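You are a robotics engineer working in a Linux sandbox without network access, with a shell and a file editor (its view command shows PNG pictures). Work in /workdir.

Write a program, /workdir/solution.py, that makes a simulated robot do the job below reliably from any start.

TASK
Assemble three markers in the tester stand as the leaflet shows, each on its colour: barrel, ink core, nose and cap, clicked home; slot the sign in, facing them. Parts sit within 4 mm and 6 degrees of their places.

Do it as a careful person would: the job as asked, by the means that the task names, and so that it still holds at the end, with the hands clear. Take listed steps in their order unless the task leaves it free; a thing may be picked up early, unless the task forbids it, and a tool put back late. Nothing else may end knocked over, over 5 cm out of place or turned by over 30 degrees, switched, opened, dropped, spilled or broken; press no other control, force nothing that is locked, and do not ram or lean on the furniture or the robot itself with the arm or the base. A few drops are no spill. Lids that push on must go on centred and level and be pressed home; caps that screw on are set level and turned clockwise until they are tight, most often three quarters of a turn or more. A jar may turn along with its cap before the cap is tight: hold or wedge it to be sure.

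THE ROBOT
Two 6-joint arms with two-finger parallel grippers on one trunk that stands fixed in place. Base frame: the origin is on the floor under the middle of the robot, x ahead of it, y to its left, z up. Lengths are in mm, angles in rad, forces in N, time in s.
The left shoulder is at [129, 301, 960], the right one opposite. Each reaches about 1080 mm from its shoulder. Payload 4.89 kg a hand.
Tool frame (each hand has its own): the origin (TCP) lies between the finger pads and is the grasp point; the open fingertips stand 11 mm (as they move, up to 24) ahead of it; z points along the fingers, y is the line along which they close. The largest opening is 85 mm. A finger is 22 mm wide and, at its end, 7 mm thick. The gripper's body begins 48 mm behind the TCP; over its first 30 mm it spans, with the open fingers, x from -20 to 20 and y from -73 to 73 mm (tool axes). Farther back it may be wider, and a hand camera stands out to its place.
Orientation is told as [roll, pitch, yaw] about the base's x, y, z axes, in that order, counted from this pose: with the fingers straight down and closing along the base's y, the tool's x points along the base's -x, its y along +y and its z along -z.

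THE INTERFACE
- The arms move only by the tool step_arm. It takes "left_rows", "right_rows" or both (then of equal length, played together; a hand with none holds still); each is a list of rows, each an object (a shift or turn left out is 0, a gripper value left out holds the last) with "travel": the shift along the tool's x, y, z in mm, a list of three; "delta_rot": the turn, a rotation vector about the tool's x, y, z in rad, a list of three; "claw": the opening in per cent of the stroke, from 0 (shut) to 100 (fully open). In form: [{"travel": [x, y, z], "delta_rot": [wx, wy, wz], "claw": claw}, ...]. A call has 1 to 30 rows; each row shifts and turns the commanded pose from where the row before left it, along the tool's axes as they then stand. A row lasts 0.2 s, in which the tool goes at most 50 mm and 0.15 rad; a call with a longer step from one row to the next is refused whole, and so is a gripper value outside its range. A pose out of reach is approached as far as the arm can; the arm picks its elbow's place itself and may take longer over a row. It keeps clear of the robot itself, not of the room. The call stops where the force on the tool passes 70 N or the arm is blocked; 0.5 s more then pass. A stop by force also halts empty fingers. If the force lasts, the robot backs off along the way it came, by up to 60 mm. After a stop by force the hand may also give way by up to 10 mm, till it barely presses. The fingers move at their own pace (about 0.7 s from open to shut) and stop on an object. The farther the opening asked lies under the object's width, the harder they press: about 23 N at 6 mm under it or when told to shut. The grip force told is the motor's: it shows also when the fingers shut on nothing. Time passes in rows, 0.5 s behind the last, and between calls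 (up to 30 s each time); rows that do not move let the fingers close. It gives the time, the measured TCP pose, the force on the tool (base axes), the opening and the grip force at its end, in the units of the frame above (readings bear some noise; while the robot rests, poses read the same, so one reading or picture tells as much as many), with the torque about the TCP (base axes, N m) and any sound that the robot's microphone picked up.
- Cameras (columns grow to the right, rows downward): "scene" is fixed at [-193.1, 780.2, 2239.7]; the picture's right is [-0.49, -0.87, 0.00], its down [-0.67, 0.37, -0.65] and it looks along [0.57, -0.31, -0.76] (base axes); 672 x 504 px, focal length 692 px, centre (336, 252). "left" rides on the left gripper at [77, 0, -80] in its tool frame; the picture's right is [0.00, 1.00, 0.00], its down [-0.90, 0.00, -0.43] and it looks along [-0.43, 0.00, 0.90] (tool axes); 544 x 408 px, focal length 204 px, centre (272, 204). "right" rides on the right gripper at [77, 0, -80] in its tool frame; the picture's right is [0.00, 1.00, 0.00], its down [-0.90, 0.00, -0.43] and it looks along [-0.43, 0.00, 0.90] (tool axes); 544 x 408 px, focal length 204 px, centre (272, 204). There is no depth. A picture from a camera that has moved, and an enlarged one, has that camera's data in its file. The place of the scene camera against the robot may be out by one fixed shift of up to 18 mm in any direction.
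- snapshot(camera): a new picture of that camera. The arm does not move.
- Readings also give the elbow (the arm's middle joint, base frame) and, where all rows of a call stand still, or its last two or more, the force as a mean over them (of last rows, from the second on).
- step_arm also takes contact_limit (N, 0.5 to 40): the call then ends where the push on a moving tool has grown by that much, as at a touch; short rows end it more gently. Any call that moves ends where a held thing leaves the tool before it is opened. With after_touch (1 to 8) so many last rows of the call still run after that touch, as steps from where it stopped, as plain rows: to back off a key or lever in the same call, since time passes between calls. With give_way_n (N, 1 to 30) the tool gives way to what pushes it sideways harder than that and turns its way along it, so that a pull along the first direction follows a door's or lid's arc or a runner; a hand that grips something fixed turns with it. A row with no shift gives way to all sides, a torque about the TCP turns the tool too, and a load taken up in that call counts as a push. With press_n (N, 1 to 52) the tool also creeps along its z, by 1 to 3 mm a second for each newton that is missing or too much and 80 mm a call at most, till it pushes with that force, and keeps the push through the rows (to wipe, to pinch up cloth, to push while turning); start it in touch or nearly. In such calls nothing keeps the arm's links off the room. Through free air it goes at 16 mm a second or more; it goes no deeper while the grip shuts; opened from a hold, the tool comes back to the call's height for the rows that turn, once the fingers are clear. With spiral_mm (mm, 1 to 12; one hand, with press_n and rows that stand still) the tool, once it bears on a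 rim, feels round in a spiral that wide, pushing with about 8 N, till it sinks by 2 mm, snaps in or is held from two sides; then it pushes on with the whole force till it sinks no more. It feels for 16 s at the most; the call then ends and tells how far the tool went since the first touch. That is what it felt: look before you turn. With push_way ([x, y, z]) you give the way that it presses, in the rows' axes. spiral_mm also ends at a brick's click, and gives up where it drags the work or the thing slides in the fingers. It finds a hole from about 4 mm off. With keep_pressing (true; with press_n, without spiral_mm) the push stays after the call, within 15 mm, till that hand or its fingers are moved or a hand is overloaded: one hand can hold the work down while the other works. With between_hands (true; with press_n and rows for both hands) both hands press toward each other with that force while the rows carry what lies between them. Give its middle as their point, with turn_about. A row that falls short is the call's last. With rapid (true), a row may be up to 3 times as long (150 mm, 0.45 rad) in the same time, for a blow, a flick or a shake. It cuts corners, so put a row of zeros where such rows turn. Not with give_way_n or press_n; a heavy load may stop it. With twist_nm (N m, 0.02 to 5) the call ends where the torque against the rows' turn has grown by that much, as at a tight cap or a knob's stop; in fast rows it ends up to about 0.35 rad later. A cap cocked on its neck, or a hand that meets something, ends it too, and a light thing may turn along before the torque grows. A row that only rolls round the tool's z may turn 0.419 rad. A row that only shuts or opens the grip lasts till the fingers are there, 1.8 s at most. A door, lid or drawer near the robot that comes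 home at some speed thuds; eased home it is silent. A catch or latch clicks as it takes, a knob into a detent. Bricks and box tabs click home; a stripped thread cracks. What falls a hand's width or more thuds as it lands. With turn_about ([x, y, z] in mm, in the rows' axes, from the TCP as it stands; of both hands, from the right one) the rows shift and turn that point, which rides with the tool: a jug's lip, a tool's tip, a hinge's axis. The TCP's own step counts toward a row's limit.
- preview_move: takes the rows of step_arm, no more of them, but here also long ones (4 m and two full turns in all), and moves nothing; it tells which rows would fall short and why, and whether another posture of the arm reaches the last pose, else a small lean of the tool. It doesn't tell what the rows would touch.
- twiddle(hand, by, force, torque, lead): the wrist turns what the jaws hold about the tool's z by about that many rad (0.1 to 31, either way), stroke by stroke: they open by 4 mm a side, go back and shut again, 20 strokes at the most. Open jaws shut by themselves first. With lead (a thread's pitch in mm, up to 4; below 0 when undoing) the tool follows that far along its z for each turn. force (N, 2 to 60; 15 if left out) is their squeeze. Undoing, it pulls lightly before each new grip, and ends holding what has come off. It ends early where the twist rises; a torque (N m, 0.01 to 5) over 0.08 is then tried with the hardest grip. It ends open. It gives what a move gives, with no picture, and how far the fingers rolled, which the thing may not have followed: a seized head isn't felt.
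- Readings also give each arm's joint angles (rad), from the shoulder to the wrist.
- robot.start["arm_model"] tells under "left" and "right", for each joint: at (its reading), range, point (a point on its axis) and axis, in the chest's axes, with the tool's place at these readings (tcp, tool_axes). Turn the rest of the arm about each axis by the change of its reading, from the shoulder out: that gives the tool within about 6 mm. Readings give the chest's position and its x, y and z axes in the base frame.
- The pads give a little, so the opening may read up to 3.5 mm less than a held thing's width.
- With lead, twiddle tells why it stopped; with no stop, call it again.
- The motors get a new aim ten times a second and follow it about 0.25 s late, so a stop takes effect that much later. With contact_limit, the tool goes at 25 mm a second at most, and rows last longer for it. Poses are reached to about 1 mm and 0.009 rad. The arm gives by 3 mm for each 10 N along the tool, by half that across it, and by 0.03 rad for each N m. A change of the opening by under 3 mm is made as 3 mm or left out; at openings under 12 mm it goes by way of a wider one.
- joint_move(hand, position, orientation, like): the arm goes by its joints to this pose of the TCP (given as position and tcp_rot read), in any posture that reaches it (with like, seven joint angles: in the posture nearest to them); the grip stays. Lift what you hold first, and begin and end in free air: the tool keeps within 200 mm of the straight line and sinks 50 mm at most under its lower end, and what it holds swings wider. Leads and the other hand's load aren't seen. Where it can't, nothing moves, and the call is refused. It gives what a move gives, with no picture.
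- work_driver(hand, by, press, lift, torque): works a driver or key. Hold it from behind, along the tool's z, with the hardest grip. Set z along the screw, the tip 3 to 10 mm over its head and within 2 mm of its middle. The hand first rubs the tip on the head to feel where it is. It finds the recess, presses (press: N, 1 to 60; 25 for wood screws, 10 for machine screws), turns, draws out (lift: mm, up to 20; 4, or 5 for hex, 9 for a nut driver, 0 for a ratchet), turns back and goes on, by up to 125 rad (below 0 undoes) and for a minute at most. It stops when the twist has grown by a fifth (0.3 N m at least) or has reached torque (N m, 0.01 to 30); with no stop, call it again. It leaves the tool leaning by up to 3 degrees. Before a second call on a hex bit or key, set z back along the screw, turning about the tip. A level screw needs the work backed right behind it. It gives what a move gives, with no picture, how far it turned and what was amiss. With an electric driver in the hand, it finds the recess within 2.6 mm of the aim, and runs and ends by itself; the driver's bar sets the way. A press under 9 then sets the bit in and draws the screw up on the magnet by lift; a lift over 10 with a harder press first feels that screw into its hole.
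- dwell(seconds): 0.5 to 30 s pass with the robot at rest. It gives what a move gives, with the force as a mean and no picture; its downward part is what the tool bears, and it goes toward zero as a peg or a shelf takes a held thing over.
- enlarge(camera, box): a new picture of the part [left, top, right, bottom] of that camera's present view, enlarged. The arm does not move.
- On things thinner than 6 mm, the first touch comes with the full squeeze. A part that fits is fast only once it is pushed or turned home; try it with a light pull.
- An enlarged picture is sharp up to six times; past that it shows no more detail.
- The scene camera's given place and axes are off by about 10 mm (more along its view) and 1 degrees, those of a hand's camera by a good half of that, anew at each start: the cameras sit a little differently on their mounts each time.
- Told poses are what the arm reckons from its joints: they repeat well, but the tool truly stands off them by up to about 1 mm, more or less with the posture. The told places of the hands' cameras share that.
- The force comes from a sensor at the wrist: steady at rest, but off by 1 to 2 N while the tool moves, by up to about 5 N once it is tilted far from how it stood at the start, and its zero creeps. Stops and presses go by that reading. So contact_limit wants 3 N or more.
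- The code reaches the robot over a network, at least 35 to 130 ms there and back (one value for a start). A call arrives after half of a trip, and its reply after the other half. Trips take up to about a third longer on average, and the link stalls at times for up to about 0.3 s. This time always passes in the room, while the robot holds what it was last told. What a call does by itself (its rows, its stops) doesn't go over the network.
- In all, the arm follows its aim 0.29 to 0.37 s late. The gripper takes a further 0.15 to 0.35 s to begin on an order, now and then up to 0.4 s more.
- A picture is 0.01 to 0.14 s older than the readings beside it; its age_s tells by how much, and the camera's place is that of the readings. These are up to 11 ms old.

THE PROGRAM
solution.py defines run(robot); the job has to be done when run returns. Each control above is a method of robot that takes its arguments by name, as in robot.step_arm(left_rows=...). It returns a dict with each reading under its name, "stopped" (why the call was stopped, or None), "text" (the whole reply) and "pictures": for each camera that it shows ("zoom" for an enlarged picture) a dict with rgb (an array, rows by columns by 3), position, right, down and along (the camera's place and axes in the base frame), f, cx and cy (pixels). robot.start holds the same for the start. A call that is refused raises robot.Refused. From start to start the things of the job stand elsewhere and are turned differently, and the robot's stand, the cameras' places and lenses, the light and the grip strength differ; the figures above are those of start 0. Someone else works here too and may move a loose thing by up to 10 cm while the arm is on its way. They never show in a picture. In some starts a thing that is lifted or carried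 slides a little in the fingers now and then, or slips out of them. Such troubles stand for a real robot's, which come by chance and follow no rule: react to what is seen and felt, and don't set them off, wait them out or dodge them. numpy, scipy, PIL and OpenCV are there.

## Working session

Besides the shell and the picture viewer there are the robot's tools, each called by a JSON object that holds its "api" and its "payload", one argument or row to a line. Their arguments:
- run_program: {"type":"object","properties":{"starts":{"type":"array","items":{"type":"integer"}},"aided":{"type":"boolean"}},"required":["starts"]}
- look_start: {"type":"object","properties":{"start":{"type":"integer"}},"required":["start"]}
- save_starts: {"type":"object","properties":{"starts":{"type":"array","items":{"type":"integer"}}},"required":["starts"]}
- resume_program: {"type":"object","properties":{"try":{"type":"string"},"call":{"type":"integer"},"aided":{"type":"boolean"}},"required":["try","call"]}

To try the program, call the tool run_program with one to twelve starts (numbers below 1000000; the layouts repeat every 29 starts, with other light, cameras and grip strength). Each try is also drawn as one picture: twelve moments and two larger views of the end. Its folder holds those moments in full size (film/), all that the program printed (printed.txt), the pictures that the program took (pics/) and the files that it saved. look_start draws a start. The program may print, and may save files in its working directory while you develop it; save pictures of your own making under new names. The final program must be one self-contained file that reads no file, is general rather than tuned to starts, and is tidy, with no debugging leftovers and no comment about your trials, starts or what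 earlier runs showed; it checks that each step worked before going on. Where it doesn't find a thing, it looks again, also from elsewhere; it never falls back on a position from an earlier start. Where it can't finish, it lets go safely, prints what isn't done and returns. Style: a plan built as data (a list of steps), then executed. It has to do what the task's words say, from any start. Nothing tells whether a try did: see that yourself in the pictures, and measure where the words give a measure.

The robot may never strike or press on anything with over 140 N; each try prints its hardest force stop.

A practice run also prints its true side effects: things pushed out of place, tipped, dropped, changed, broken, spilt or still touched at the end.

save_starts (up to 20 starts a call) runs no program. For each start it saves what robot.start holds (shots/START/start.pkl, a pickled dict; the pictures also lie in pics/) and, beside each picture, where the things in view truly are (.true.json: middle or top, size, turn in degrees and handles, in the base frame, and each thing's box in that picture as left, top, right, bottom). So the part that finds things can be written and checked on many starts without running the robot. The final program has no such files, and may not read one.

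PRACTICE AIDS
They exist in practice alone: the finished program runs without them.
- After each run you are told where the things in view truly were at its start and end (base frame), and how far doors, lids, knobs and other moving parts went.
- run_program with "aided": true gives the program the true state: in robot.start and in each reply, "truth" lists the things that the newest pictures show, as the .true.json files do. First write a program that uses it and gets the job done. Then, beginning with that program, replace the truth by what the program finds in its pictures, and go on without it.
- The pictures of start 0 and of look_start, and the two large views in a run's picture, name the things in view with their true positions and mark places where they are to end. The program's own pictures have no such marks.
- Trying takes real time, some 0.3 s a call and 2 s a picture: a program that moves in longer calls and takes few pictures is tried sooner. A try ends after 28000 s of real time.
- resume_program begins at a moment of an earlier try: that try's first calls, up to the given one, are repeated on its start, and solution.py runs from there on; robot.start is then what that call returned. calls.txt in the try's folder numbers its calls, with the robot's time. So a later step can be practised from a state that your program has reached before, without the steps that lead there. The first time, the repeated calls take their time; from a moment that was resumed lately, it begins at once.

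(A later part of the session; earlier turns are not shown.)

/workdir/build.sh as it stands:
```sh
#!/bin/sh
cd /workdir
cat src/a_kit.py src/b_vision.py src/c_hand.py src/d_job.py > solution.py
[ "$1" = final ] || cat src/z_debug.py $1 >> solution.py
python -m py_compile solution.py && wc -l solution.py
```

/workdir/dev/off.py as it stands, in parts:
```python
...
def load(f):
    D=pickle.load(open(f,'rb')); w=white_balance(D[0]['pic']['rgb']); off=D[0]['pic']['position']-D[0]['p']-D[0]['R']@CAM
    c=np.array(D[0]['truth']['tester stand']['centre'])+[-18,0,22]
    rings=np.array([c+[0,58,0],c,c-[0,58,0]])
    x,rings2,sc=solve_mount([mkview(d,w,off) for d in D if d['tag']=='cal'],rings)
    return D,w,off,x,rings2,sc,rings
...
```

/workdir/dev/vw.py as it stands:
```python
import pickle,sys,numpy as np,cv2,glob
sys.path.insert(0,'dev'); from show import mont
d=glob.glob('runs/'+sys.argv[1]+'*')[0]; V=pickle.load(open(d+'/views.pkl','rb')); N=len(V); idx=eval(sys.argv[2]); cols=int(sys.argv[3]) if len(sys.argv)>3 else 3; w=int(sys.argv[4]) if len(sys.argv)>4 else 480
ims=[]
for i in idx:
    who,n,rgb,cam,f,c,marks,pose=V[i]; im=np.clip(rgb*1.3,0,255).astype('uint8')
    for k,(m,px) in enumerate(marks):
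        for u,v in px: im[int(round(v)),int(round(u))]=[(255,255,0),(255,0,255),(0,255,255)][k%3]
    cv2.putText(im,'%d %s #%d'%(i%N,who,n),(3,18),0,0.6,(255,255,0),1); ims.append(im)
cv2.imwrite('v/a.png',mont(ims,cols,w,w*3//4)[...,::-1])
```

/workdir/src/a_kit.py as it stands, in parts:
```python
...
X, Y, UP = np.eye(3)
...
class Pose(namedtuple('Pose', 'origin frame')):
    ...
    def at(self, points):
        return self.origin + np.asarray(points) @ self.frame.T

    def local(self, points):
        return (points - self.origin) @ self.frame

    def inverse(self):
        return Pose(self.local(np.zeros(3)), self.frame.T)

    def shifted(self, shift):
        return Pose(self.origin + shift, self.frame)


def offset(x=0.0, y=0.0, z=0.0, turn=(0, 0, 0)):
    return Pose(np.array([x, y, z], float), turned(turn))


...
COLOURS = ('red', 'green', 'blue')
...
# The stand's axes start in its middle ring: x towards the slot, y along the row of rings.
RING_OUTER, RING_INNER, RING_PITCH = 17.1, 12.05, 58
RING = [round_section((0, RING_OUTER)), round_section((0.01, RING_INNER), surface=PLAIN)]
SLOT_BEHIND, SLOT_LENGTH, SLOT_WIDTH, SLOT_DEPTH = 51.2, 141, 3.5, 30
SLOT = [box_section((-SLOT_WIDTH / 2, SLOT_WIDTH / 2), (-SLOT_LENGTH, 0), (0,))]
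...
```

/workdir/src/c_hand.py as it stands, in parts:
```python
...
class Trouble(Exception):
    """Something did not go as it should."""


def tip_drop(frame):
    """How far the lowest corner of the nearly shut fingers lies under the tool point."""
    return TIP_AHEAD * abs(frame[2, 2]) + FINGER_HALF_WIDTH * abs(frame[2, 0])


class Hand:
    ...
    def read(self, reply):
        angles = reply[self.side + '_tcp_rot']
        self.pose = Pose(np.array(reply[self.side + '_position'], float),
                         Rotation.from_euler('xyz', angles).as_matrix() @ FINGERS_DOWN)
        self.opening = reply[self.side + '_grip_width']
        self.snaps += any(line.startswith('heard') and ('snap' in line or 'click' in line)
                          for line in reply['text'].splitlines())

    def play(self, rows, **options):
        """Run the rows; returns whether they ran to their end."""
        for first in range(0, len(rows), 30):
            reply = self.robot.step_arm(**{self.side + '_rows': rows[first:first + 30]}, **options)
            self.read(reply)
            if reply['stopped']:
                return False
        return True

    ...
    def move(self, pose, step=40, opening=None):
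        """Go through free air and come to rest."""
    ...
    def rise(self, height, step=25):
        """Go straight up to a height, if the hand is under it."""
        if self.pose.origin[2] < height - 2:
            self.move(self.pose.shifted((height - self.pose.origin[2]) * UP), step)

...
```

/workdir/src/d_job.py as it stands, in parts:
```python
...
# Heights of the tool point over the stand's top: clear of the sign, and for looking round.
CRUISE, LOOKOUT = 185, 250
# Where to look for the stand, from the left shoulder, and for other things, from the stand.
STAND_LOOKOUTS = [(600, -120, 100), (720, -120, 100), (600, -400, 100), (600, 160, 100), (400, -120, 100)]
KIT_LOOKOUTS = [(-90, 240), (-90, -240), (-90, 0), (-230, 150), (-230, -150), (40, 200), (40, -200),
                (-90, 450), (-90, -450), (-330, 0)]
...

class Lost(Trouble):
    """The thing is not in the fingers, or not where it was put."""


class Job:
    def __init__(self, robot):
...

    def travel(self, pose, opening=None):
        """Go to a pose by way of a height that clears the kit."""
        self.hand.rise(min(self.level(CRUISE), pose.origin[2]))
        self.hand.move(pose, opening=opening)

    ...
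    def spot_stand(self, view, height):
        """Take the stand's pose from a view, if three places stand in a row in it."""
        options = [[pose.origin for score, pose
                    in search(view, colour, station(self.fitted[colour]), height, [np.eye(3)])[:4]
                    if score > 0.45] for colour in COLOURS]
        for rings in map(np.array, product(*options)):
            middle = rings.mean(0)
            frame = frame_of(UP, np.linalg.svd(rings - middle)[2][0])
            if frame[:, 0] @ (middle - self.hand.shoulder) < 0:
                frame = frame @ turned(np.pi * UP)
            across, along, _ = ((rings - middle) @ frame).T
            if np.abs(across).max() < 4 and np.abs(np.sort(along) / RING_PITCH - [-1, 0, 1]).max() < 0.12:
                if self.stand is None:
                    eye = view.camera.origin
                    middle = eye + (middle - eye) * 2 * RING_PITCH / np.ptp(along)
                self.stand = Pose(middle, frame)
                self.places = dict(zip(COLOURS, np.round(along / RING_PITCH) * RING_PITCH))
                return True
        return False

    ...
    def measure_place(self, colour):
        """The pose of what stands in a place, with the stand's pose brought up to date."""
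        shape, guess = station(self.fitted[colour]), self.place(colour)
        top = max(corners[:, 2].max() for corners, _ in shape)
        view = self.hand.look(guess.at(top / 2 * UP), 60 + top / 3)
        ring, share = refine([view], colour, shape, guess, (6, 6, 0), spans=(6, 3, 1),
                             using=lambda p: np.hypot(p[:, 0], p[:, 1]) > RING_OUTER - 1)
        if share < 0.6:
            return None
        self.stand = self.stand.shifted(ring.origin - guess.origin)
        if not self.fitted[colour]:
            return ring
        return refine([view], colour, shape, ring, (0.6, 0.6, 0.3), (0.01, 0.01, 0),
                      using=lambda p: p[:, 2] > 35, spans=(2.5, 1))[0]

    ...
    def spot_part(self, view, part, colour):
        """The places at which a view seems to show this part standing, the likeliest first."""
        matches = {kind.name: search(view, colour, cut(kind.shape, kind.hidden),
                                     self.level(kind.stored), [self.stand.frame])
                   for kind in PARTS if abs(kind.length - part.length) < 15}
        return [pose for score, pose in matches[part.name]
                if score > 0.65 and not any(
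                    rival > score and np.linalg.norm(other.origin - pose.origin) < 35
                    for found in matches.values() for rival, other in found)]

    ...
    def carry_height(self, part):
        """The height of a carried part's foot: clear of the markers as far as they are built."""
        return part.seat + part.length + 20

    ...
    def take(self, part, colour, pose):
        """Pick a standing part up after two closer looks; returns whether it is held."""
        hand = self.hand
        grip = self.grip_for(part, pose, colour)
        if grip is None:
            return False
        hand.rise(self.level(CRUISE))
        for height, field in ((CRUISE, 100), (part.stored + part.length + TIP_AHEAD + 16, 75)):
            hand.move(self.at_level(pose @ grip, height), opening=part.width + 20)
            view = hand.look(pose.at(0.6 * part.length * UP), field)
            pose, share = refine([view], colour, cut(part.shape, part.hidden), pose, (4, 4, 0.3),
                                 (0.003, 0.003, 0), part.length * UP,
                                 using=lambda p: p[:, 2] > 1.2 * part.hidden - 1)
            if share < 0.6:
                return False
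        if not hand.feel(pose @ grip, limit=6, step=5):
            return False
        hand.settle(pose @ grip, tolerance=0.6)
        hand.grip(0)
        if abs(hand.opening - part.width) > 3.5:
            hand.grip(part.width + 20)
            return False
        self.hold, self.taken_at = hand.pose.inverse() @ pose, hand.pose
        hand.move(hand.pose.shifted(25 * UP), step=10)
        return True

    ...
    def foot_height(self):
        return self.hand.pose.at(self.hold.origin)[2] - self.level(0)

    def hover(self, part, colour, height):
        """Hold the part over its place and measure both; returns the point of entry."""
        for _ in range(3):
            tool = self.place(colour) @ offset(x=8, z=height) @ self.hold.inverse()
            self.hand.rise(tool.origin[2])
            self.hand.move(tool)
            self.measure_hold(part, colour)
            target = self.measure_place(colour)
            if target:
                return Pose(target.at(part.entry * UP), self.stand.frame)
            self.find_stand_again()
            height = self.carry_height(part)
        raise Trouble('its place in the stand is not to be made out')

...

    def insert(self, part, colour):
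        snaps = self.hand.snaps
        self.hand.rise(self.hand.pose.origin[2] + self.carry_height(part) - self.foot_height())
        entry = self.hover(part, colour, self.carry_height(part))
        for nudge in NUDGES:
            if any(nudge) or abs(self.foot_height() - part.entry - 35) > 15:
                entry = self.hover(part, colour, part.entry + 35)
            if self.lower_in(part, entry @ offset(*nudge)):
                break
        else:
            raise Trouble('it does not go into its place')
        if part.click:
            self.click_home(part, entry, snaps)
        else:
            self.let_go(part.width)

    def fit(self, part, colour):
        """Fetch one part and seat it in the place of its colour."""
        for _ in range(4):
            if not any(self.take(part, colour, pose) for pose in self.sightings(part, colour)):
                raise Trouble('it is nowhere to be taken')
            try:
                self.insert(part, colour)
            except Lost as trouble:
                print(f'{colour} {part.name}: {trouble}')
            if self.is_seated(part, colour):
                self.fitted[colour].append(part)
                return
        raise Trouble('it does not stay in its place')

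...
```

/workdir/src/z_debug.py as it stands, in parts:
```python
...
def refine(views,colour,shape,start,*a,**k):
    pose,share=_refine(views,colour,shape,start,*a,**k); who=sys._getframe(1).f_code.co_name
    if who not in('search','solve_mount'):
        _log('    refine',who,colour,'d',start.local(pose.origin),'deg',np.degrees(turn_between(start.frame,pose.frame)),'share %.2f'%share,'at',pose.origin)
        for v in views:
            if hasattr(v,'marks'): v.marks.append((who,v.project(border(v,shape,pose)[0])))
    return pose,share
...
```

View /workdir/runs/014_start13/film.png

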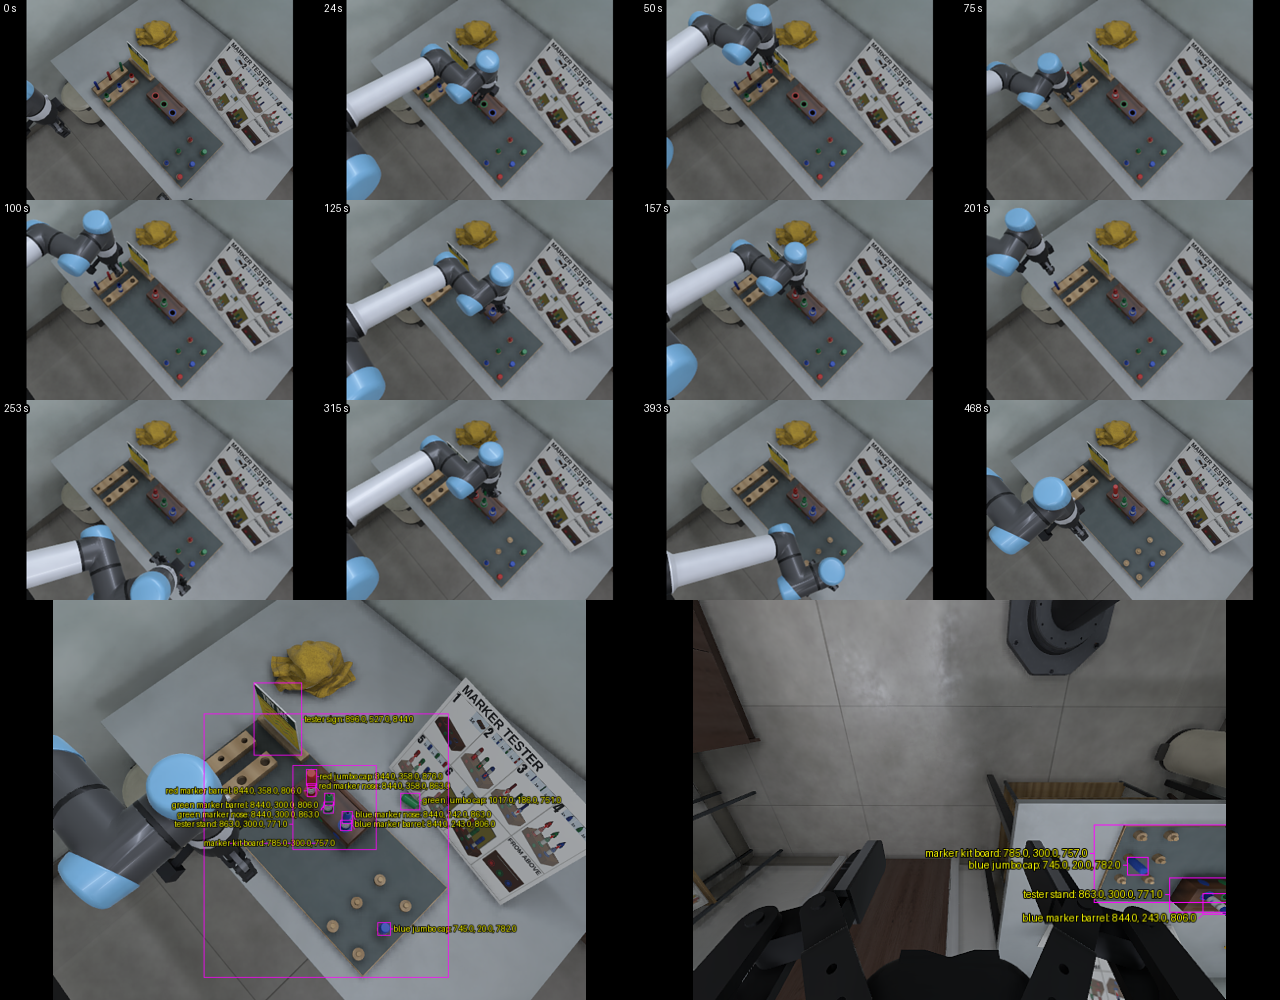

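```bash
cd /workdir && cp -r src src_v1 && python - <<'EOF'
import re
p='src/c_hand.py'; s=open(p).read()
s=s.replace('''    """Something did not go as it should."""

''','''    """Something did not go as it should."""


class Lost(Trouble):
    """The thing that was held is no longer in the fingers."""

''')
s=s.replace('''            if reply['stopped']:
                return False
''','''            if 'left the tool' in str(reply['stopped']):
                raise Lost('it slipped out of the fingers')
            if reply['stopped']:
                return False
''')
open(p,'w').write(s)
p='src/d_job.py'; s=open(p).read()
s=s.replace('''class Lost(Trouble):
    """The thing is not in the fingers, or not where it was put."""


''','')
s=s.replace('''        ring, share = refine([view], colour, shape, guess, (6, 6, 0), spans=(6, 3, 1),
                             using=lambda p: np.hypot(p[:, 0], p[:, 1]) > RING_OUTER - 1)
        if share < 0.6:
            return None
''','''        for shift in product((0, -4, 4), repeat=2):
            ring, share = refine([view], colour, shape, guess @ offset(*shift), (4, 4, 0), spans=(3, 2, 1),
                                 using=lambda p: np.hypot(p[:, 0], p[:, 1]) > RING_OUTER - 1)
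            if share > 0.7:
                break
        else:
            return None
''')
s=s.replace('''        return [pose for score, pose in matches[part.name]
                if score > 0.65 and not any(''','''        return [pose for score, pose in matches[part.name]
                if score > 0.65 and not self.at_stand(pose.origin) and not any(''')
s=s.replace('''    def travel(self, pose''','''    def at_stand(self, point):
        """Whether a point lies on the stand or right behind it."""
        x, y, _ = self.stand.local(point)
        return x > -STAND_FRONT and abs(y) < STAND_HALF_LENGTH + 25

    def travel(self, pose''')
s=s.replace('''        self.hand.rise(self.hand.pose.origin[2] + self.carry_height(part) - self.foot_height())
        entry''','''        self.carry(part, colour)
        entry''')
s=s.replace('''    def insert(self, part, colour):''','''    def carry(self, part, colour):
        """Take the part gently and low over the board to the stand, and lift it there."""
        x, y, _ = self.stand.local(self.hand.pose.at(self.hold.origin))
        lane, end = -STAND_FRONT - 50, STAND_HALF_LENGTH + 35
        way = [(x, y, LOW), (lane, np.clip(y, -end, end), LOW), (lane, self.places[colour], LOW),
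               (lane, self.places[colour], self.carry_height(part))]
        for point in way:
            self.hand.move(self.stand @ offset(*point) @ self.hold.inverse(), step=20)

    def insert(self, part, colour):''')
s=s.replace('''            self.hand.move(tool)
            self.measure_hold''','''            self.hand.move(tool, step=20)
            self.measure_hold''')
s=s.replace('''        hand.move(hand.pose.shifted(25 * UP), step=10)
        return True''','''        return True''')
s=s.replace('''                print(f'{colour} {part.name}: {trouble}')
''','''                print(f'{colour} {part.name}: {trouble}')
                self.hold = None
''')
s=s.replace('''        for _ in range(4):
            if not any(self.take''','''        if colour == COLOURS[0]:
            self.overviews = []
        for _ in range(4):
            if not any(self.take''')
s=s.replace('''CRUISE, LOOKOUT = 185, 250
''','''CRUISE, LOOKOUT = 185, 250
# Height of a carried part's foot over the stand's top: just clear of the racks and pegs.
LOW = -9
''')
open(p,'w').write(s)
p='src/a_kit.py'; s=open(p).read()
s=s.replace('''RING_OUTER, RING_INNER, RING_PITCH''','''STAND_FRONT, STAND_HALF_LENGTH, BOARD, TABLE = 23, 95, -44.5, -53.5
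RING_OUTER, RING_INNER, RING_PITCH''',1)
s=s.replace('SLOT_DEPTH = 51.2','SLOT_DEPTH = 51.6')
open(p,'w').write(s)
EOF
./build.sh; python - <<'EOF'
import pickle,glob,json
s=pickle.load(open(glob.glob('/workdir/shots/*/start.pkl')[0],'rb'))
print(s['arm_model']['left']['range'], s['arm_model']['left']['at'])
for f in glob.glob('/workdir/shots/*/pics/*scene.true.json')[:1]:
    for t in json.load(open(f)) if isinstance(json.load(open(f)),list) else json.load(open(f))['things']:
        if 'stand' in t['name'] or 'board' in t['name'] or 'sign' in t['name'] or 'red' in t['name']: print(t)
EOF
```

```text
1043 solution.py
[[-2.96706, 2.96706], [-1.65806, 1.95477], [0.0, 0.0], [0.03491, 2.86234], [-1.15192, 4.76475], [-2.96706, 2.96706], [-3.05433, 3.05433]] [-0.48695, -0.21171, 0.0, 1.98653, 1.77413, 1.57097, -0.4866]
{'name': 'red marker barrel', 'centre': [820.0, 500.0, 796.0], 'size': [21.0, 21.0, 86.0], 'yaw': -90.0, 'tilt': 0, 'foot_top_z': [753.0, 839.0], 'box': [211, 174, 228, 200]}
{'name': 'red ink core', 'centre': [745.0, 580.0, 800.0], 'size': [12.0, 12.0, 94.0], 'yaw': -90.0, 'tilt': 0, 'foot_top_z': [753.0, 847.0], 'box': [152, 184, 170, 209]}
{'name': 'tester sign', 'centre': [896.0, 527.0, 844.0], 'size': [140.0, 3.0, 182.0], 'yaw': -90.0, 'tilt': 4, 'foot_top_z': [753.0, 935.0], 'box': [184, 97, 264, 176]}
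{'name': 'red marker nose', 'centre': [820.0, 100.0, 783.0], 'size': [21.0, 21.0, 44.0], 'yaw': -90.0, 'tilt': 0, 'foot_top_z': [761.0, 805.0], 'box': [395, 286, 407, 301]}
{'name': 'red jumbo cap', 'centre': [670.0, 20.0, 782.0], 'size': [22.0, 22.0, 42.0], 'yaw': -90.0, 'tilt': 0, 'foot_top_z': [761.0, 803.0], 'box': [394, 377, 409, 395]}
```

```bash
cd /workdir && python - <<'EOF'
import glob,json
seen=set()
for f in glob.glob('/workdir/shots/*/pics/*.true.json'):
    d=json.load(open(f)); d=d if isinstance(d,list) else d['things']
    for t in d:
        if not any(c in t['name'] for c in ('red','green','blue','sign')) and t['name'] not in seen: seen.add(t['name']); print(f.split('/')[3],t)
EOF
python dev/vw.py 014_start12 "[8,43,44,N-5]" 2 700
```

```text
23 {'name': 'marker kit board', 'centre': [835.0, 300.0, 757.0], 'size': [640.0, 280.0, 35.0], 'yaw': -90.0, 'tilt': 0, 'foot_top_z': [740.0, 775.0], 'box': [162, 150, 497, 489]}
22 {'name': 'tester stand', 'centre': [863.0, 300.0, 771.0], 'size': [190.0, 92.0, 44.0], 'yaw': -90.0, 'tilt': 0, 'foot_top_z': [749.0, 793.0], 'box': [256, 218, 382, 296]}
```

View /workdir/v/a.png

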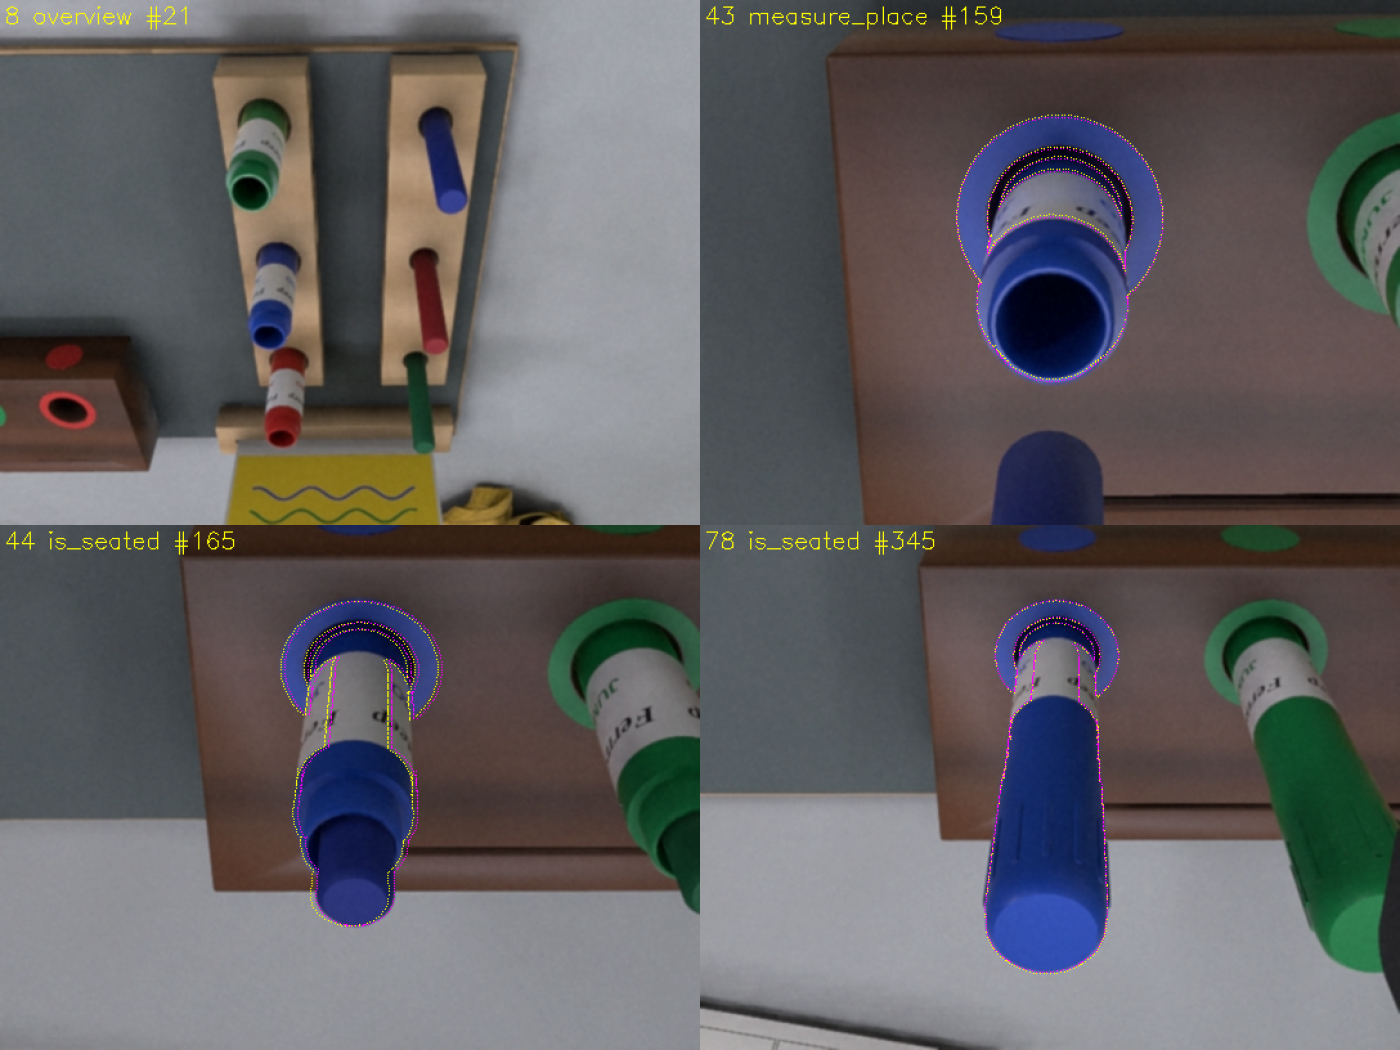

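```bash
cd /workdir && sed -i 's/BOARD, TABLE = 23, 95/BOARD, TABLE = 27, 95/' src/a_kit.py && ./build.sh
```

```text
1043 solution.py
```

{"api": "run_program", "payload": {
  "starts": [11,13,16,17,18,19,20,21,22,23],
  "aided": true
}}

```text
start 11: the program ran to its end; ended at 607 s after 400 calls; force stops 0; side effects: none; picture: runs/015_start11/film.png
truly, at the start (base frame, mm): red marker barrel middle [820.0, 550.0, 796.0], turned -90.0 degrees; red ink core middle [745.0, 630.0, 800.0], turned -90.0 degrees; green marker barrel middle [670.0, 550.0, 796.0], turned -90.0 degrees; green ink core middle [820.0, 630.0, 800.0], turned -90.0 degrees; blue marker barrel middle [745.0, 550.0, 796.0], turned -90.0 degrees; blue ink core middle [670.0, 630.0, 800.0], turned -90.0 degrees; tester sign middle [896.0, 577.0, 844.0], turned -90.0 degrees; red marker nose middle [820.0, 150.0, 783.0], turned -90.0 degrees; red jumbo cap middle [670.0, 70.0, 782.0], turned -90.0 degrees; green marker nose middle [745.0, 150.0, 783.0], turned -90.0 degrees; green jumbo cap middle [820.0, 70.0, 782.0], turned -90.0 degrees; blue marker nose middle [670.0, 150.0, 783.0], turned -90.0 degrees; blue jumbo cap middle [745.0, 70.0, 782.0], turned -90.0 degrees
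truly, at the end (base frame, mm): red marker barrel middle [844.0, 409.0, 806.0], turned -90.0 degrees; red ink core middle [844.0, 408.0, 814.0], turned -90.0 degrees; green marker barrel middle [844.0, 350.0, 806.0], turned -90.0 degrees; green ink core middle [844.0, 351.0, 814.0], turned -90.0 degrees; blue marker barrel middle [844.0, 292.0, 806.0], turned -90.0 degrees; blue ink core middle [843.0, 292.0, 814.0], turned -90.0 degrees; tester sign middle [894.0, 351.0, 854.0], turned -90.0 degrees; red marker nose middle [844.0, 408.0, 863.0], turned -90.0 degrees; red jumbo cap middle [844.0, 408.0, 876.0], turned -90.0 degrees; green marker nose middle [844.0, 350.0, 863.0], turned -90.0 degrees; green jumbo cap middle [844.0, 350.0, 876.0], turned -90.0 degrees; blue marker nose middle [844.0, 292.0, 863.0], turned -90.0 degrees; blue jumbo cap middle [844.0, 292.0, 876.0], turned -90.0 degrees; marker kit board middle [785.0, 350.0, 757.0], turned -90.0 degrees; tester stand middle [863.0, 350.0, 771.0], turned -90.0 degrees
All steps done.

start 13: the program ran to its end; ended at 445 s after 283 calls; force stops 0; side effects: none; picture: runs/015_start13/film.png
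truly, at the start (base frame, mm): red marker barrel middle [820.0, 500.0, 796.0], turned -90.0 degrees; red ink core middle [745.0, 580.0, 800.0], turned -90.0 degrees; green marker barrel middle [670.0, 500.0, 796.0], turned -90.0 degrees; green ink core middle [820.0, 580.0, 800.0], turned -90.0 degrees; blue marker barrel middle [745.0, 500.0, 796.0], turned -90.0 degrees; blue ink core middle [670.0, 580.0, 800.0], turned -90.0 degrees; tester sign middle [896.0, 527.0, 844.0], turned -90.0 degrees; red marker nose middle [820.0, 100.0, 783.0], turned -90.0 degrees; red jumbo cap middle [670.0, 20.0, 782.0], turned -90.0 degrees; green marker nose middle [745.0, 100.0, 783.0], turned -90.0 degrees; green jumbo cap middle [820.0, 20.0, 782.0], turned -90.0 degrees; blue marker nose middle [670.0, 100.0, 783.0], turned -90.0 degrees; blue jumbo cap middle [745.0, 20.0, 782.0], turned -90.0 degrees; marker kit board middle [785.0, 300.0, 757.0], turned -90.0 degrees
truly, at the end (base frame, mm): red marker barrel middle [844.0, 358.0, 806.0], turned -104.0 degrees; red ink core middle [844.0, 359.0, 814.0], turned -90.0 degrees; green marker barrel middle [844.0, 300.0, 806.0], turned -134.0 degrees; green ink core middle [843.0, 299.0, 814.0], turned -105.0 degrees; blue marker barrel middle [844.0, 243.0, 806.0], turned -90.0 degrees; blue ink core middle [844.0, 243.0, 814.0], turned -75.0 degrees; tester sign middle [896.0, 527.0, 844.0], turned -90.0 degrees; red marker nose middle [804.0, 356.0, 773.0], turned -106.0 degrees; red jumbo cap middle [670.0, 20.0, 782.0], turned -90.0 degrees; green marker nose middle [745.0, 100.0, 783.0], turned -90.0 degrees; green jumbo cap middle [820.0, 20.0, 782.0], turned -90.0 degrees; blue marker nose middle [670.0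, 100.0, 783.0], turned -90.0 degrees; blue jumbo cap middle [745.0, 20.0, 782.0], turned -90.0 degrees; marker kit board middle [785.0, 300.0, 757.0], turned -90.0 degrees; tester stand middle [863.0, 300.0, 771.0], turned -90.0 degrees
green barrel: it slipped out of the fingers
green ink core: it slipped out of the fingers
red nose: it slipped out of the fingers
Could not fit the red nose: it is nowhere to be taken.
Not done: fit the red nose; fit the green nose; fit the blue nose; fit the red cap; fit the green cap; fit the blue cap; slot the sign in.

start 16: the program ran to its end; ended at 646 s after 398 calls; force stops 0; side effects: none; picture: runs/015_start16/film.png
truly, at the start (base frame, mm): red marker barrel middle [820.0, 500.0, 796.0], turned -90.0 degrees; red ink core middle [745.0, 580.0, 800.0], turned -90.0 degrees; green marker barrel middle [670.0, 500.0, 796.0], turned -90.0 degrees; green ink core middle [820.0, 580.0, 800.0], turned -90.0 degrees; blue marker barrel middle [745.0, 500.0, 796.0], turned -90.0 degrees; blue ink core middle [670.0, 580.0, 800.0], turned -90.0 degrees; tester sign middle [896.0, 527.0, 844.0], turned -90.0 degrees; red marker nose middle [820.0, 100.0, 783.0], turned -90.0 degrees; red jumbo cap middle [670.0, 20.0, 782.0], turned -90.0 degrees; green marker nose middle [745.0, 100.0, 783.0], turned -90.0 degrees; green jumbo cap middle [820.0, 20.0, 782.0], turned -90.0 degrees; blue marker nose middle [670.0, 100.0, 783.0], turned -90.0 degrees; blue jumbo cap middle [745.0, 20.0, 782.0], turned -90.0 degrees
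truly, at the end (base frame, mm): red marker barrel middle [844.0, 358.0, 806.0], turned -105.0 degrees; red ink core middle [844.0, 358.0, 814.0], turned -90.0 degrees; green marker barrel middle [845.0, 300.0, 806.0], turned -90.0 degrees; green ink core middle [844.0, 300.0, 814.0], turned -90.0 degrees; blue marker barrel middle [845.0, 242.0, 806.0], turned -90.0 degrees; blue ink core middle [844.0, 242.0, 814.0], turned -90.0 degrees; tester sign middle [894.0, 300.0, 854.0], turned -90.0 degrees; red marker nose middle [844.0, 358.0, 863.0], turned -90.0 degrees; red jumbo cap middle [844.0, 358.0, 876.0], turned -90.0 degrees; green marker nose middle [845.0, 300.0, 863.0], turned -90.0 degrees; green jumbo cap middle [845.0, 300.0, 876.0], turned -90.0 degrees; blue marker nose middle [845.0, 242.0, 863.0], turned -90.0 degrees; blue jumbo cap middle [845.0, 242.0, 876.0], turned -90.0 degrees; marker kit board middle [785.0, 300.0, 757.0], turned -90.0 degrees; tester stand middle [863.0, 300.0, 771.0], turned -90.0 degrees
All steps done.

start 17: the program ran to its end; ended at 634 s after 406 calls; force stops 0; side effects: none; picture: runs/015_start17/film.png
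truly, at the start (base frame, mm): red marker barrel middle [820.0, 500.0, 796.0], turned -90.0 degrees; red ink core middle [745.0, 580.0, 800.0], turned -90.0 degrees; green marker barrel middle [670.0, 500.0, 796.0], turned -90.0 degrees; green ink core middle [820.0, 580.0, 800.0], turned -90.0 degrees; blue marker barrel middle [745.0, 500.0, 796.0], turned -90.0 degrees; blue ink core middle [670.0, 580.0, 800.0], turned -90.0 degrees; tester sign middle [896.0, 527.0, 844.0], turned -90.0 degrees; red marker nose middle [820.0, 100.0, 783.0], turned -90.0 degrees; red jumbo cap middle [670.0, 20.0, 782.0], turned -90.0 degrees; green marker nose middle [745.0, 100.0, 783.0], turned -90.0 degrees; green jumbo cap middle [820.0, 20.0, 782.0], turned -90.0 degrees; blue marker nose middle [670.0, 100.0, 783.0], turned -90.0 degrees; blue jumbo cap middle [745.0, 20.0, 782.0], turned -90.0 degrees
truly, at the end (base frame, mm): red marker barrel middle [845.0, 358.0, 806.0], turned -90.0 degrees; red ink core middle [844.0, 358.0, 814.0], turned -90.0 degrees; green marker barrel middle [845.0, 300.0, 806.0], turned -90.0 degrees; green ink core middle [845.0, 300.0, 814.0], turned -90.0 degrees; blue marker barrel middle [845.0, 242.0, 806.0], turned -90.0 degrees; blue ink core middle [845.0, 242.0, 814.0], turned -90.0 degrees; tester sign middle [894.0, 301.0, 854.0], turned -90.0 degrees; red marker nose middle [845.0, 358.0, 863.0], turned -90.0 degrees; red jumbo cap middle [845.0, 358.0, 876.0], turned -105.0 degrees; green marker nose middle [845.0, 300.0, 863.0], turned -90.0 degrees; green jumbo cap middle [845.0, 300.0, 876.0], turned -90.0 degrees; blue marker nose middle [845.0, 242.0, 863.0], turned -90.0 degrees; blue jumbo cap middle [845.0, 242.0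, 876.0], turned -90.0 degrees; marker kit board middle [785.0, 300.0, 757.0], turned -90.0 degrees; tester stand middle [863.0, 300.0, 771.0], turned -90.0 degrees
All steps done.

start 18: the program ran to its end; ended at 656 s after 402 calls; force stops 0; side effects: none; picture: runs/015_start18/film.png
truly, at the start (base frame, mm): red marker barrel middle [820.0, 500.0, 796.0], turned -90.0 degrees; red ink core middle [745.0, 580.0, 800.0], turned -90.0 degrees; green marker barrel middle [670.0, 500.0, 796.0], turned -90.0 degrees; green ink core middle [820.0, 580.0, 800.0], turned -90.0 degrees; blue marker barrel middle [745.0, 500.0, 796.0], turned -90.0 degrees; blue ink core middle [670.0, 580.0, 800.0], turned -90.0 degrees; tester sign middle [896.0, 527.0, 844.0], turned -90.0 degrees; red marker nose middle [820.0, 100.0, 783.0], turned -90.0 degrees; red jumbo cap middle [670.0, 20.0, 782.0], turned -90.0 degrees; green marker nose middle [745.0, 100.0, 783.0], turned -90.0 degrees; green jumbo cap middle [820.0, 20.0, 782.0], turned -90.0 degrees; blue marker nose middle [670.0, 100.0, 783.0], turned -90.0 degrees; blue jumbo cap middle [745.0, 20.0, 782.0], turned -90.0 degrees; marker kit board middle [785.0, 300.0, 757.0], turned -90.0 degrees
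truly, at the end (base frame, mm): red marker barrel middle [845.0, 358.0, 806.0], turned -90.0 degrees; red ink core middle [845.0, 358.0, 814.0], turned -90.0 degrees; green marker barrel middle [845.0, 300.0, 806.0], turned -90.0 degrees; green ink core middle [845.0, 301.0, 814.0], turned -90.0 degrees; blue marker barrel middle [845.0, 242.0, 806.0], turned -90.0 degrees; blue ink core middle [844.0, 242.0, 814.0], turned -90.0 degrees; tester sign middle [895.0, 300.0, 854.0], turned -90.0 degrees; red marker nose middle [845.0, 358.0, 863.0], turned -90.0 degrees; red jumbo cap middle [845.0, 358.0, 876.0], turned -90.0 degrees; green marker nose middle [845.0, 300.0, 863.0], turned -90.0 degrees; green jumbo cap middle [845.0, 300.0, 876.0], turned -90.0 degrees; blue marker nose middle [845.0, 242.0, 863.0], turned -90.0 degrees; blue jumbo cap middle [845.0, 242.0, 876.0], turned -90.0 degrees; marker kit board middle [785.0, 300.0, 757.0], turned -90.0 degrees; tester stand middle [863.0, 300.0, 771.0], turned -90.0 degrees
All steps done.

start 19: the program ran to its end; ended at 586 s after 379 calls; force stops 0; side effects: none; picture: runs/015_start19/film.png
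truly, at the start (base frame, mm): red marker barrel middle [870.0, 450.0, 796.0], turned -90.0 degrees; red ink core middle [795.0, 530.0, 800.0], turned -90.0 degrees; green marker barrel middle [720.0, 450.0, 796.0], turned -90.0 degrees; green ink core middle [870.0, 530.0, 800.0], turned -90.0 degrees; blue marker barrel middle [795.0, 450.0, 796.0], turned -90.0 degrees; blue ink core middle [720.0, 530.0, 800.0], turned -90.0 degrees; tester sign middle [946.0, 477.0, 844.0], turned -90.0 degrees; red marker nose middle [870.0, 50.0, 783.0], turned -90.0 degrees; red jumbo cap middle [720.0, -30.0, 782.0], turned -90.0 degrees; green marker nose middle [795.0, 50.0, 783.0], turned -90.0 degrees; green jumbo cap middle [870.0, -30.0, 782.0], turned -90.0 degrees; blue marker nose middle [720.0, 50.0, 783.0], turned -90.0 degrees; blue jumbo cap middle [795.0, -30.0, 782.0], turned -90.0 degrees
truly, at the end (base frame, mm): red marker barrel middle [894.0, 308.0, 806.0], turned -90.0 degrees; red ink core middle [894.0, 308.0, 814.0], turned -90.0 degrees; green marker barrel middle [894.0, 250.0, 806.0], turned -88.0 degrees; green ink core middle [895.0, 250.0, 814.0], turned -88.0 degrees; blue marker barrel middle [894.0, 192.0, 806.0], turned -77.0 degrees; blue ink core middle [894.0, 191.0, 814.0], turned -89.0 degrees; tester sign middle [944.0, 251.0, 854.0], turned -90.0 degrees; red marker nose middle [894.0, 308.0, 863.0], turned -90.0 degrees; red jumbo cap middle [894.0, 308.0, 876.0], turned -90.0 degrees; green marker nose middle [894.0, 250.0, 863.0], turned -105.0 degrees; green jumbo cap middle [894.0, 250.0, 876.0], turned -90.0 degrees; blue marker nose middle [894.0, 192.0, 863.0], turned -90.0 degrees; blue jumbo cap middle [894.0, 192.0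, 876.0], turned -90.0 degrees; marker kit board middle [835.0, 250.0, 757.0], turned -90.0 degrees; tester stand middle [913.0, 250.0, 771.0], turned -90.0 degrees
All steps done.

start 20: the program ran to its end; ended at 628 s after 383 calls; force stops 0; side effects: none; picture: runs/015_start20/film.png
truly, at the start (base frame, mm): red marker barrel middle [820.0, 500.0, 796.0], turned -90.0 degrees; red ink core middle [745.0, 580.0, 800.0], turned -90.0 degrees; green marker barrel middle [670.0, 500.0, 796.0], turned -90.0 degrees; green ink core middle [820.0, 580.0, 800.0], turned -90.0 degrees; blue marker barrel middle [745.0, 500.0, 796.0], turned -90.0 degrees; blue ink core middle [670.0, 580.0, 800.0], turned -90.0 degrees; tester sign middle [896.0, 527.0, 844.0], turned -90.0 degrees; red marker nose middle [820.0, 100.0, 783.0], turned -90.0 degrees; red jumbo cap middle [670.0, 20.0, 782.0], turned -90.0 degrees; green marker nose middle [745.0, 100.0, 783.0], turned -90.0 degrees; green jumbo cap middle [820.0, 20.0, 782.0], turned -90.0 degrees; blue marker nose middle [670.0, 100.0, 783.0], turned -90.0 degrees; blue jumbo cap middle [745.0, 20.0, 782.0], turned -90.0 degrees; marker kit board middle [785.0, 300.0, 757.0], turned -90.0 degrees
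truly, at the end (base frame, mm): red marker barrel middle [845.0, 358.0, 806.0], turned -90.0 degrees; green marker barrel middle [845.0, 300.0, 806.0], turned -90.0 degrees; blue marker barrel middle [845.0, 242.0, 806.0], turned -90.0 degrees; blue ink core middle [845.0, 243.0, 814.0], turned -90.0 degrees; tester sign middle [894.0, 300.0, 854.0], turned -90.0 degrees; red marker nose middle [845.0, 358.0, 863.0], turned -90.0 degrees; red jumbo cap middle [845.0, 358.0, 876.0], turned -90.0 degrees; green jumbo cap middle [845.0, 300.0, 876.0], turned -90.0 degrees; blue marker nose middle [845.0, 242.0, 863.0], turned -90.0 degrees; blue jumbo cap middle [845.0, 242.0, 876.0], turned -90.0 degrees; marker kit board middle [785.0, 300.0, 757.0], turned -90.0 degrees; tester stand middle [863.0, 300.0, 771.0], turned -90.0 degrees
All steps done.

start 21: the program ran to its end; ended at 613 s after 396 calls; force stops 0; side effects: none; picture: runs/015_start21/film.png
truly, at the start (base frame, mm): red marker barrel middle [870.0, 450.0, 796.0], turned -90.0 degrees; red ink core middle [795.0, 530.0, 800.0], turned -90.0 degrees; green marker barrel middle [720.0, 450.0, 796.0], turned -90.0 degrees; green ink core middle [870.0, 530.0, 800.0], turned -90.0 degrees; blue marker barrel middle [795.0, 450.0, 796.0], turned -90.0 degrees; blue ink core middle [720.0, 530.0, 800.0], turned -90.0 degrees; tester sign middle [946.0, 477.0, 844.0], turned -90.0 degrees; red marker nose middle [870.0, 50.0, 783.0], turned -90.0 degrees; red jumbo cap middle [720.0, -30.0, 782.0], turned -90.0 degrees; green marker nose middle [795.0, 50.0, 783.0], turned -90.0 degrees; green jumbo cap middle [870.0, -30.0, 782.0], turned -90.0 degrees; blue marker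 nose middle [720.0, 50.0, 783.0], turned -90.0 degrees; blue jumbo cap middle [795.0, -30.0, 782.0], turned -90.0 degrees
truly, at the end (base frame, mm): red marker barrel middle [895.0, 308.0, 806.0], turned -90.0 degrees; red ink core middle [894.0, 309.0, 814.0], turned -89.0 degrees; green marker barrel middle [895.0, 250.0, 806.0], turned -90.0 degrees; green ink core middle [894.0, 250.0, 814.0], turned -90.0 degrees; blue marker barrel middle [895.0, 192.0, 806.0], turned -90.0 degrees; blue ink core middle [895.0, 193.0, 814.0], turned -90.0 degrees; tester sign middle [944.0, 251.0, 854.0], turned -90.0 degrees; red marker nose middle [895.0, 308.0, 863.0], turned -90.0 degrees; red jumbo cap middle [895.0, 308.0, 876.0], turned -90.0 degrees; green marker nose middle [895.0, 250.0, 863.0], turned -90.0 degrees; green jumbo cap middle [895.0, 250.0, 876.0], turned -90.0 degrees; blue marker nose middle [895.0, 192.0, 863.0], turned -90.0 degrees; blue jumbo cap middle [895.0, 192.0, 876.0], turned -90.0 degrees; marker kit board middle [835.0, 250.0, 757.0], turned -90.0 degrees; tester stand middle [913.0, 250.0, 771.0], turned -90.0 degrees
All steps done.

start 22: the program ran to its end; ended at 589 s after 385 calls; force stops 0; side effects: none; picture: runs/015_start22/film.png
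truly, at the start (base frame, mm): red marker barrel middle [820.0, 500.0, 796.0], turned -90.0 degrees; red ink core middle [745.0, 580.0, 800.0], turned -90.0 degrees; green marker barrel middle [670.0, 500.0, 796.0], turned -90.0 degrees; green ink core middle [820.0, 580.0, 800.0], turned -90.0 degrees; blue marker barrel middle [745.0, 500.0, 796.0], turned -90.0 degrees; blue ink core middle [670.0, 580.0, 800.0], turned -90.0 degrees; tester sign middle [896.0, 527.0, 844.0], turned -90.0 degrees; red marker nose middle [820.0, 100.0, 783.0], turned -90.0 degrees; red jumbo cap middle [670.0, 20.0, 782.0], turned -90.0 degrees; green marker nose middle [745.0, 100.0, 783.0], turned -90.0 degrees; green jumbo cap middle [820.0, 20.0, 782.0], turned -90.0 degrees; blue marker nose middle [670.0, 100.0, 783.0], turned -90.0 degrees; blue jumbo cap middle [745.0, 20.0, 782.0], turned -90.0 degrees; marker kit board middle [785.0, 300.0, 757.0], turned -90.0 degrees; tester stand middle [863.0, 300.0, 771.0], turned -90.0 degrees
truly, at the end (base frame, mm): red marker barrel middle [844.0, 358.0, 806.0], turned -90.0 degrees; red ink core middle [844.0, 359.0, 814.0], turned -90.0 degrees; green marker barrel middle [844.0, 300.0, 806.0], turned -90.0 degrees; green ink core middle [843.0, 300.0, 814.0], turned -90.0 degrees; blue marker barrel middle [845.0, 242.0, 806.0], turned -90.0 degrees; blue ink core middle [846.0, 242.0, 814.0], turned -90.0 degrees; tester sign middle [894.0, 301.0, 854.0], turned -90.0 degrees; red marker nose middle [844.0, 358.0, 863.0], turned -90.0 degrees; red jumbo cap middle [844.0, 358.0, 876.0], turned -90.0 degrees; green marker nose middle [844.0, 300.0, 863.0], turned -90.0 degrees; green jumbo cap middle [844.0, 300.0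, 876.0], turned -90.0 degrees; blue marker nose middle [845.0, 242.0, 863.0], turned -90.0 degrees; blue jumbo cap middle [845.0, 242.0, 876.0], turned -90.0 degrees; marker kit board middle [785.0, 300.0, 757.0], turned -90.0 degrees; tester stand middle [863.0, 300.0, 771.0], turned -90.0 degrees
All steps done.

start 23: the program ran to its end; ended at 422 s after 271 calls; force stops 0; side effects: none; picture: runs/015_start23/film.png
truly, at the start (base frame, mm): red marker barrel middle [870.0, 500.0, 796.0], turned -90.0 degrees; red ink core middle [795.0, 580.0, 800.0], turned -90.0 degrees; green marker barrel middle [720.0, 500.0, 796.0], turned -90.0 degrees; green ink core middle [870.0, 580.0, 800.0], turned -90.0 degrees; blue marker barrel middle [795.0, 500.0, 796.0], turned -90.0 degrees; blue ink core middle [720.0, 580.0, 800.0], turned -90.0 degrees; tester sign middle [946.0, 527.0, 844.0], turned -90.0 degrees; red marker nose middle [870.0, 100.0, 783.0], turned -90.0 degrees; red jumbo cap middle [720.0, 20.0, 782.0], turned -90.0 degrees; green marker nose middle [795.0, 100.0, 783.0], turned -90.0 degrees; green jumbo cap middle [870.0, 20.0, 782.0], turned -90.0 degrees; blue marker nose middle [720.0, 100.0, 783.0], turned -90.0 degrees; blue jumbo cap middle [795.0, 20.0, 782.0], turned -90.0 degrees; marker kit board middle [835.0, 300.0, 757.0], turned -90.0 degrees
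truly, at the end (base frame, mm): red marker barrel middle [895.0, 358.0, 806.0], turned -90.0 degrees; red ink core middle [895.0, 359.0, 814.0], turned -75.0 degrees; green marker barrel middle [894.0, 300.0, 806.0], turned -73.0 degrees; green ink core middle [894.0, 299.0, 814.0], turned -90.0 degrees; blue marker barrel middle [894.0, 243.0, 806.0], turned -90.0 degrees; blue ink core middle [894.0, 242.0, 814.0], turned -90.0 degrees; tester sign middle [946.0, 527.0, 844.0], turned -90.0 degrees; red marker nose middle [895.0, 358.0, 863.0], turned -90.0 degrees; red jumbo cap middle [720.0, 20.0, 782.0], turned -90.0 degrees; green marker nose middle [894.0, 300.0, 863.0], turned -90.0 degrees; green jumbo cap middle [870.0, 20.0, 782.0], turned -90.0 degrees; blue marker nose middle [844.0, 262.0, 758.0], turned 65.0 degrees; blue jumbo cap middle [795.0, 20.0, 782.0], turned -90.0 degrees; marker kit board middle [835.0, 300.0, 757.0], turned -90.0 degrees; tester stand middle [913.0, 300.0, 771.0], turned -90.0 degrees
blue nose: it slipped out of the fingers
Could not fit the blue nose: it slipped out of the fingers.
Not done: fit the blue nose; fit the red cap; fit the green cap; fit the blue cap; slot the sign in.
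```

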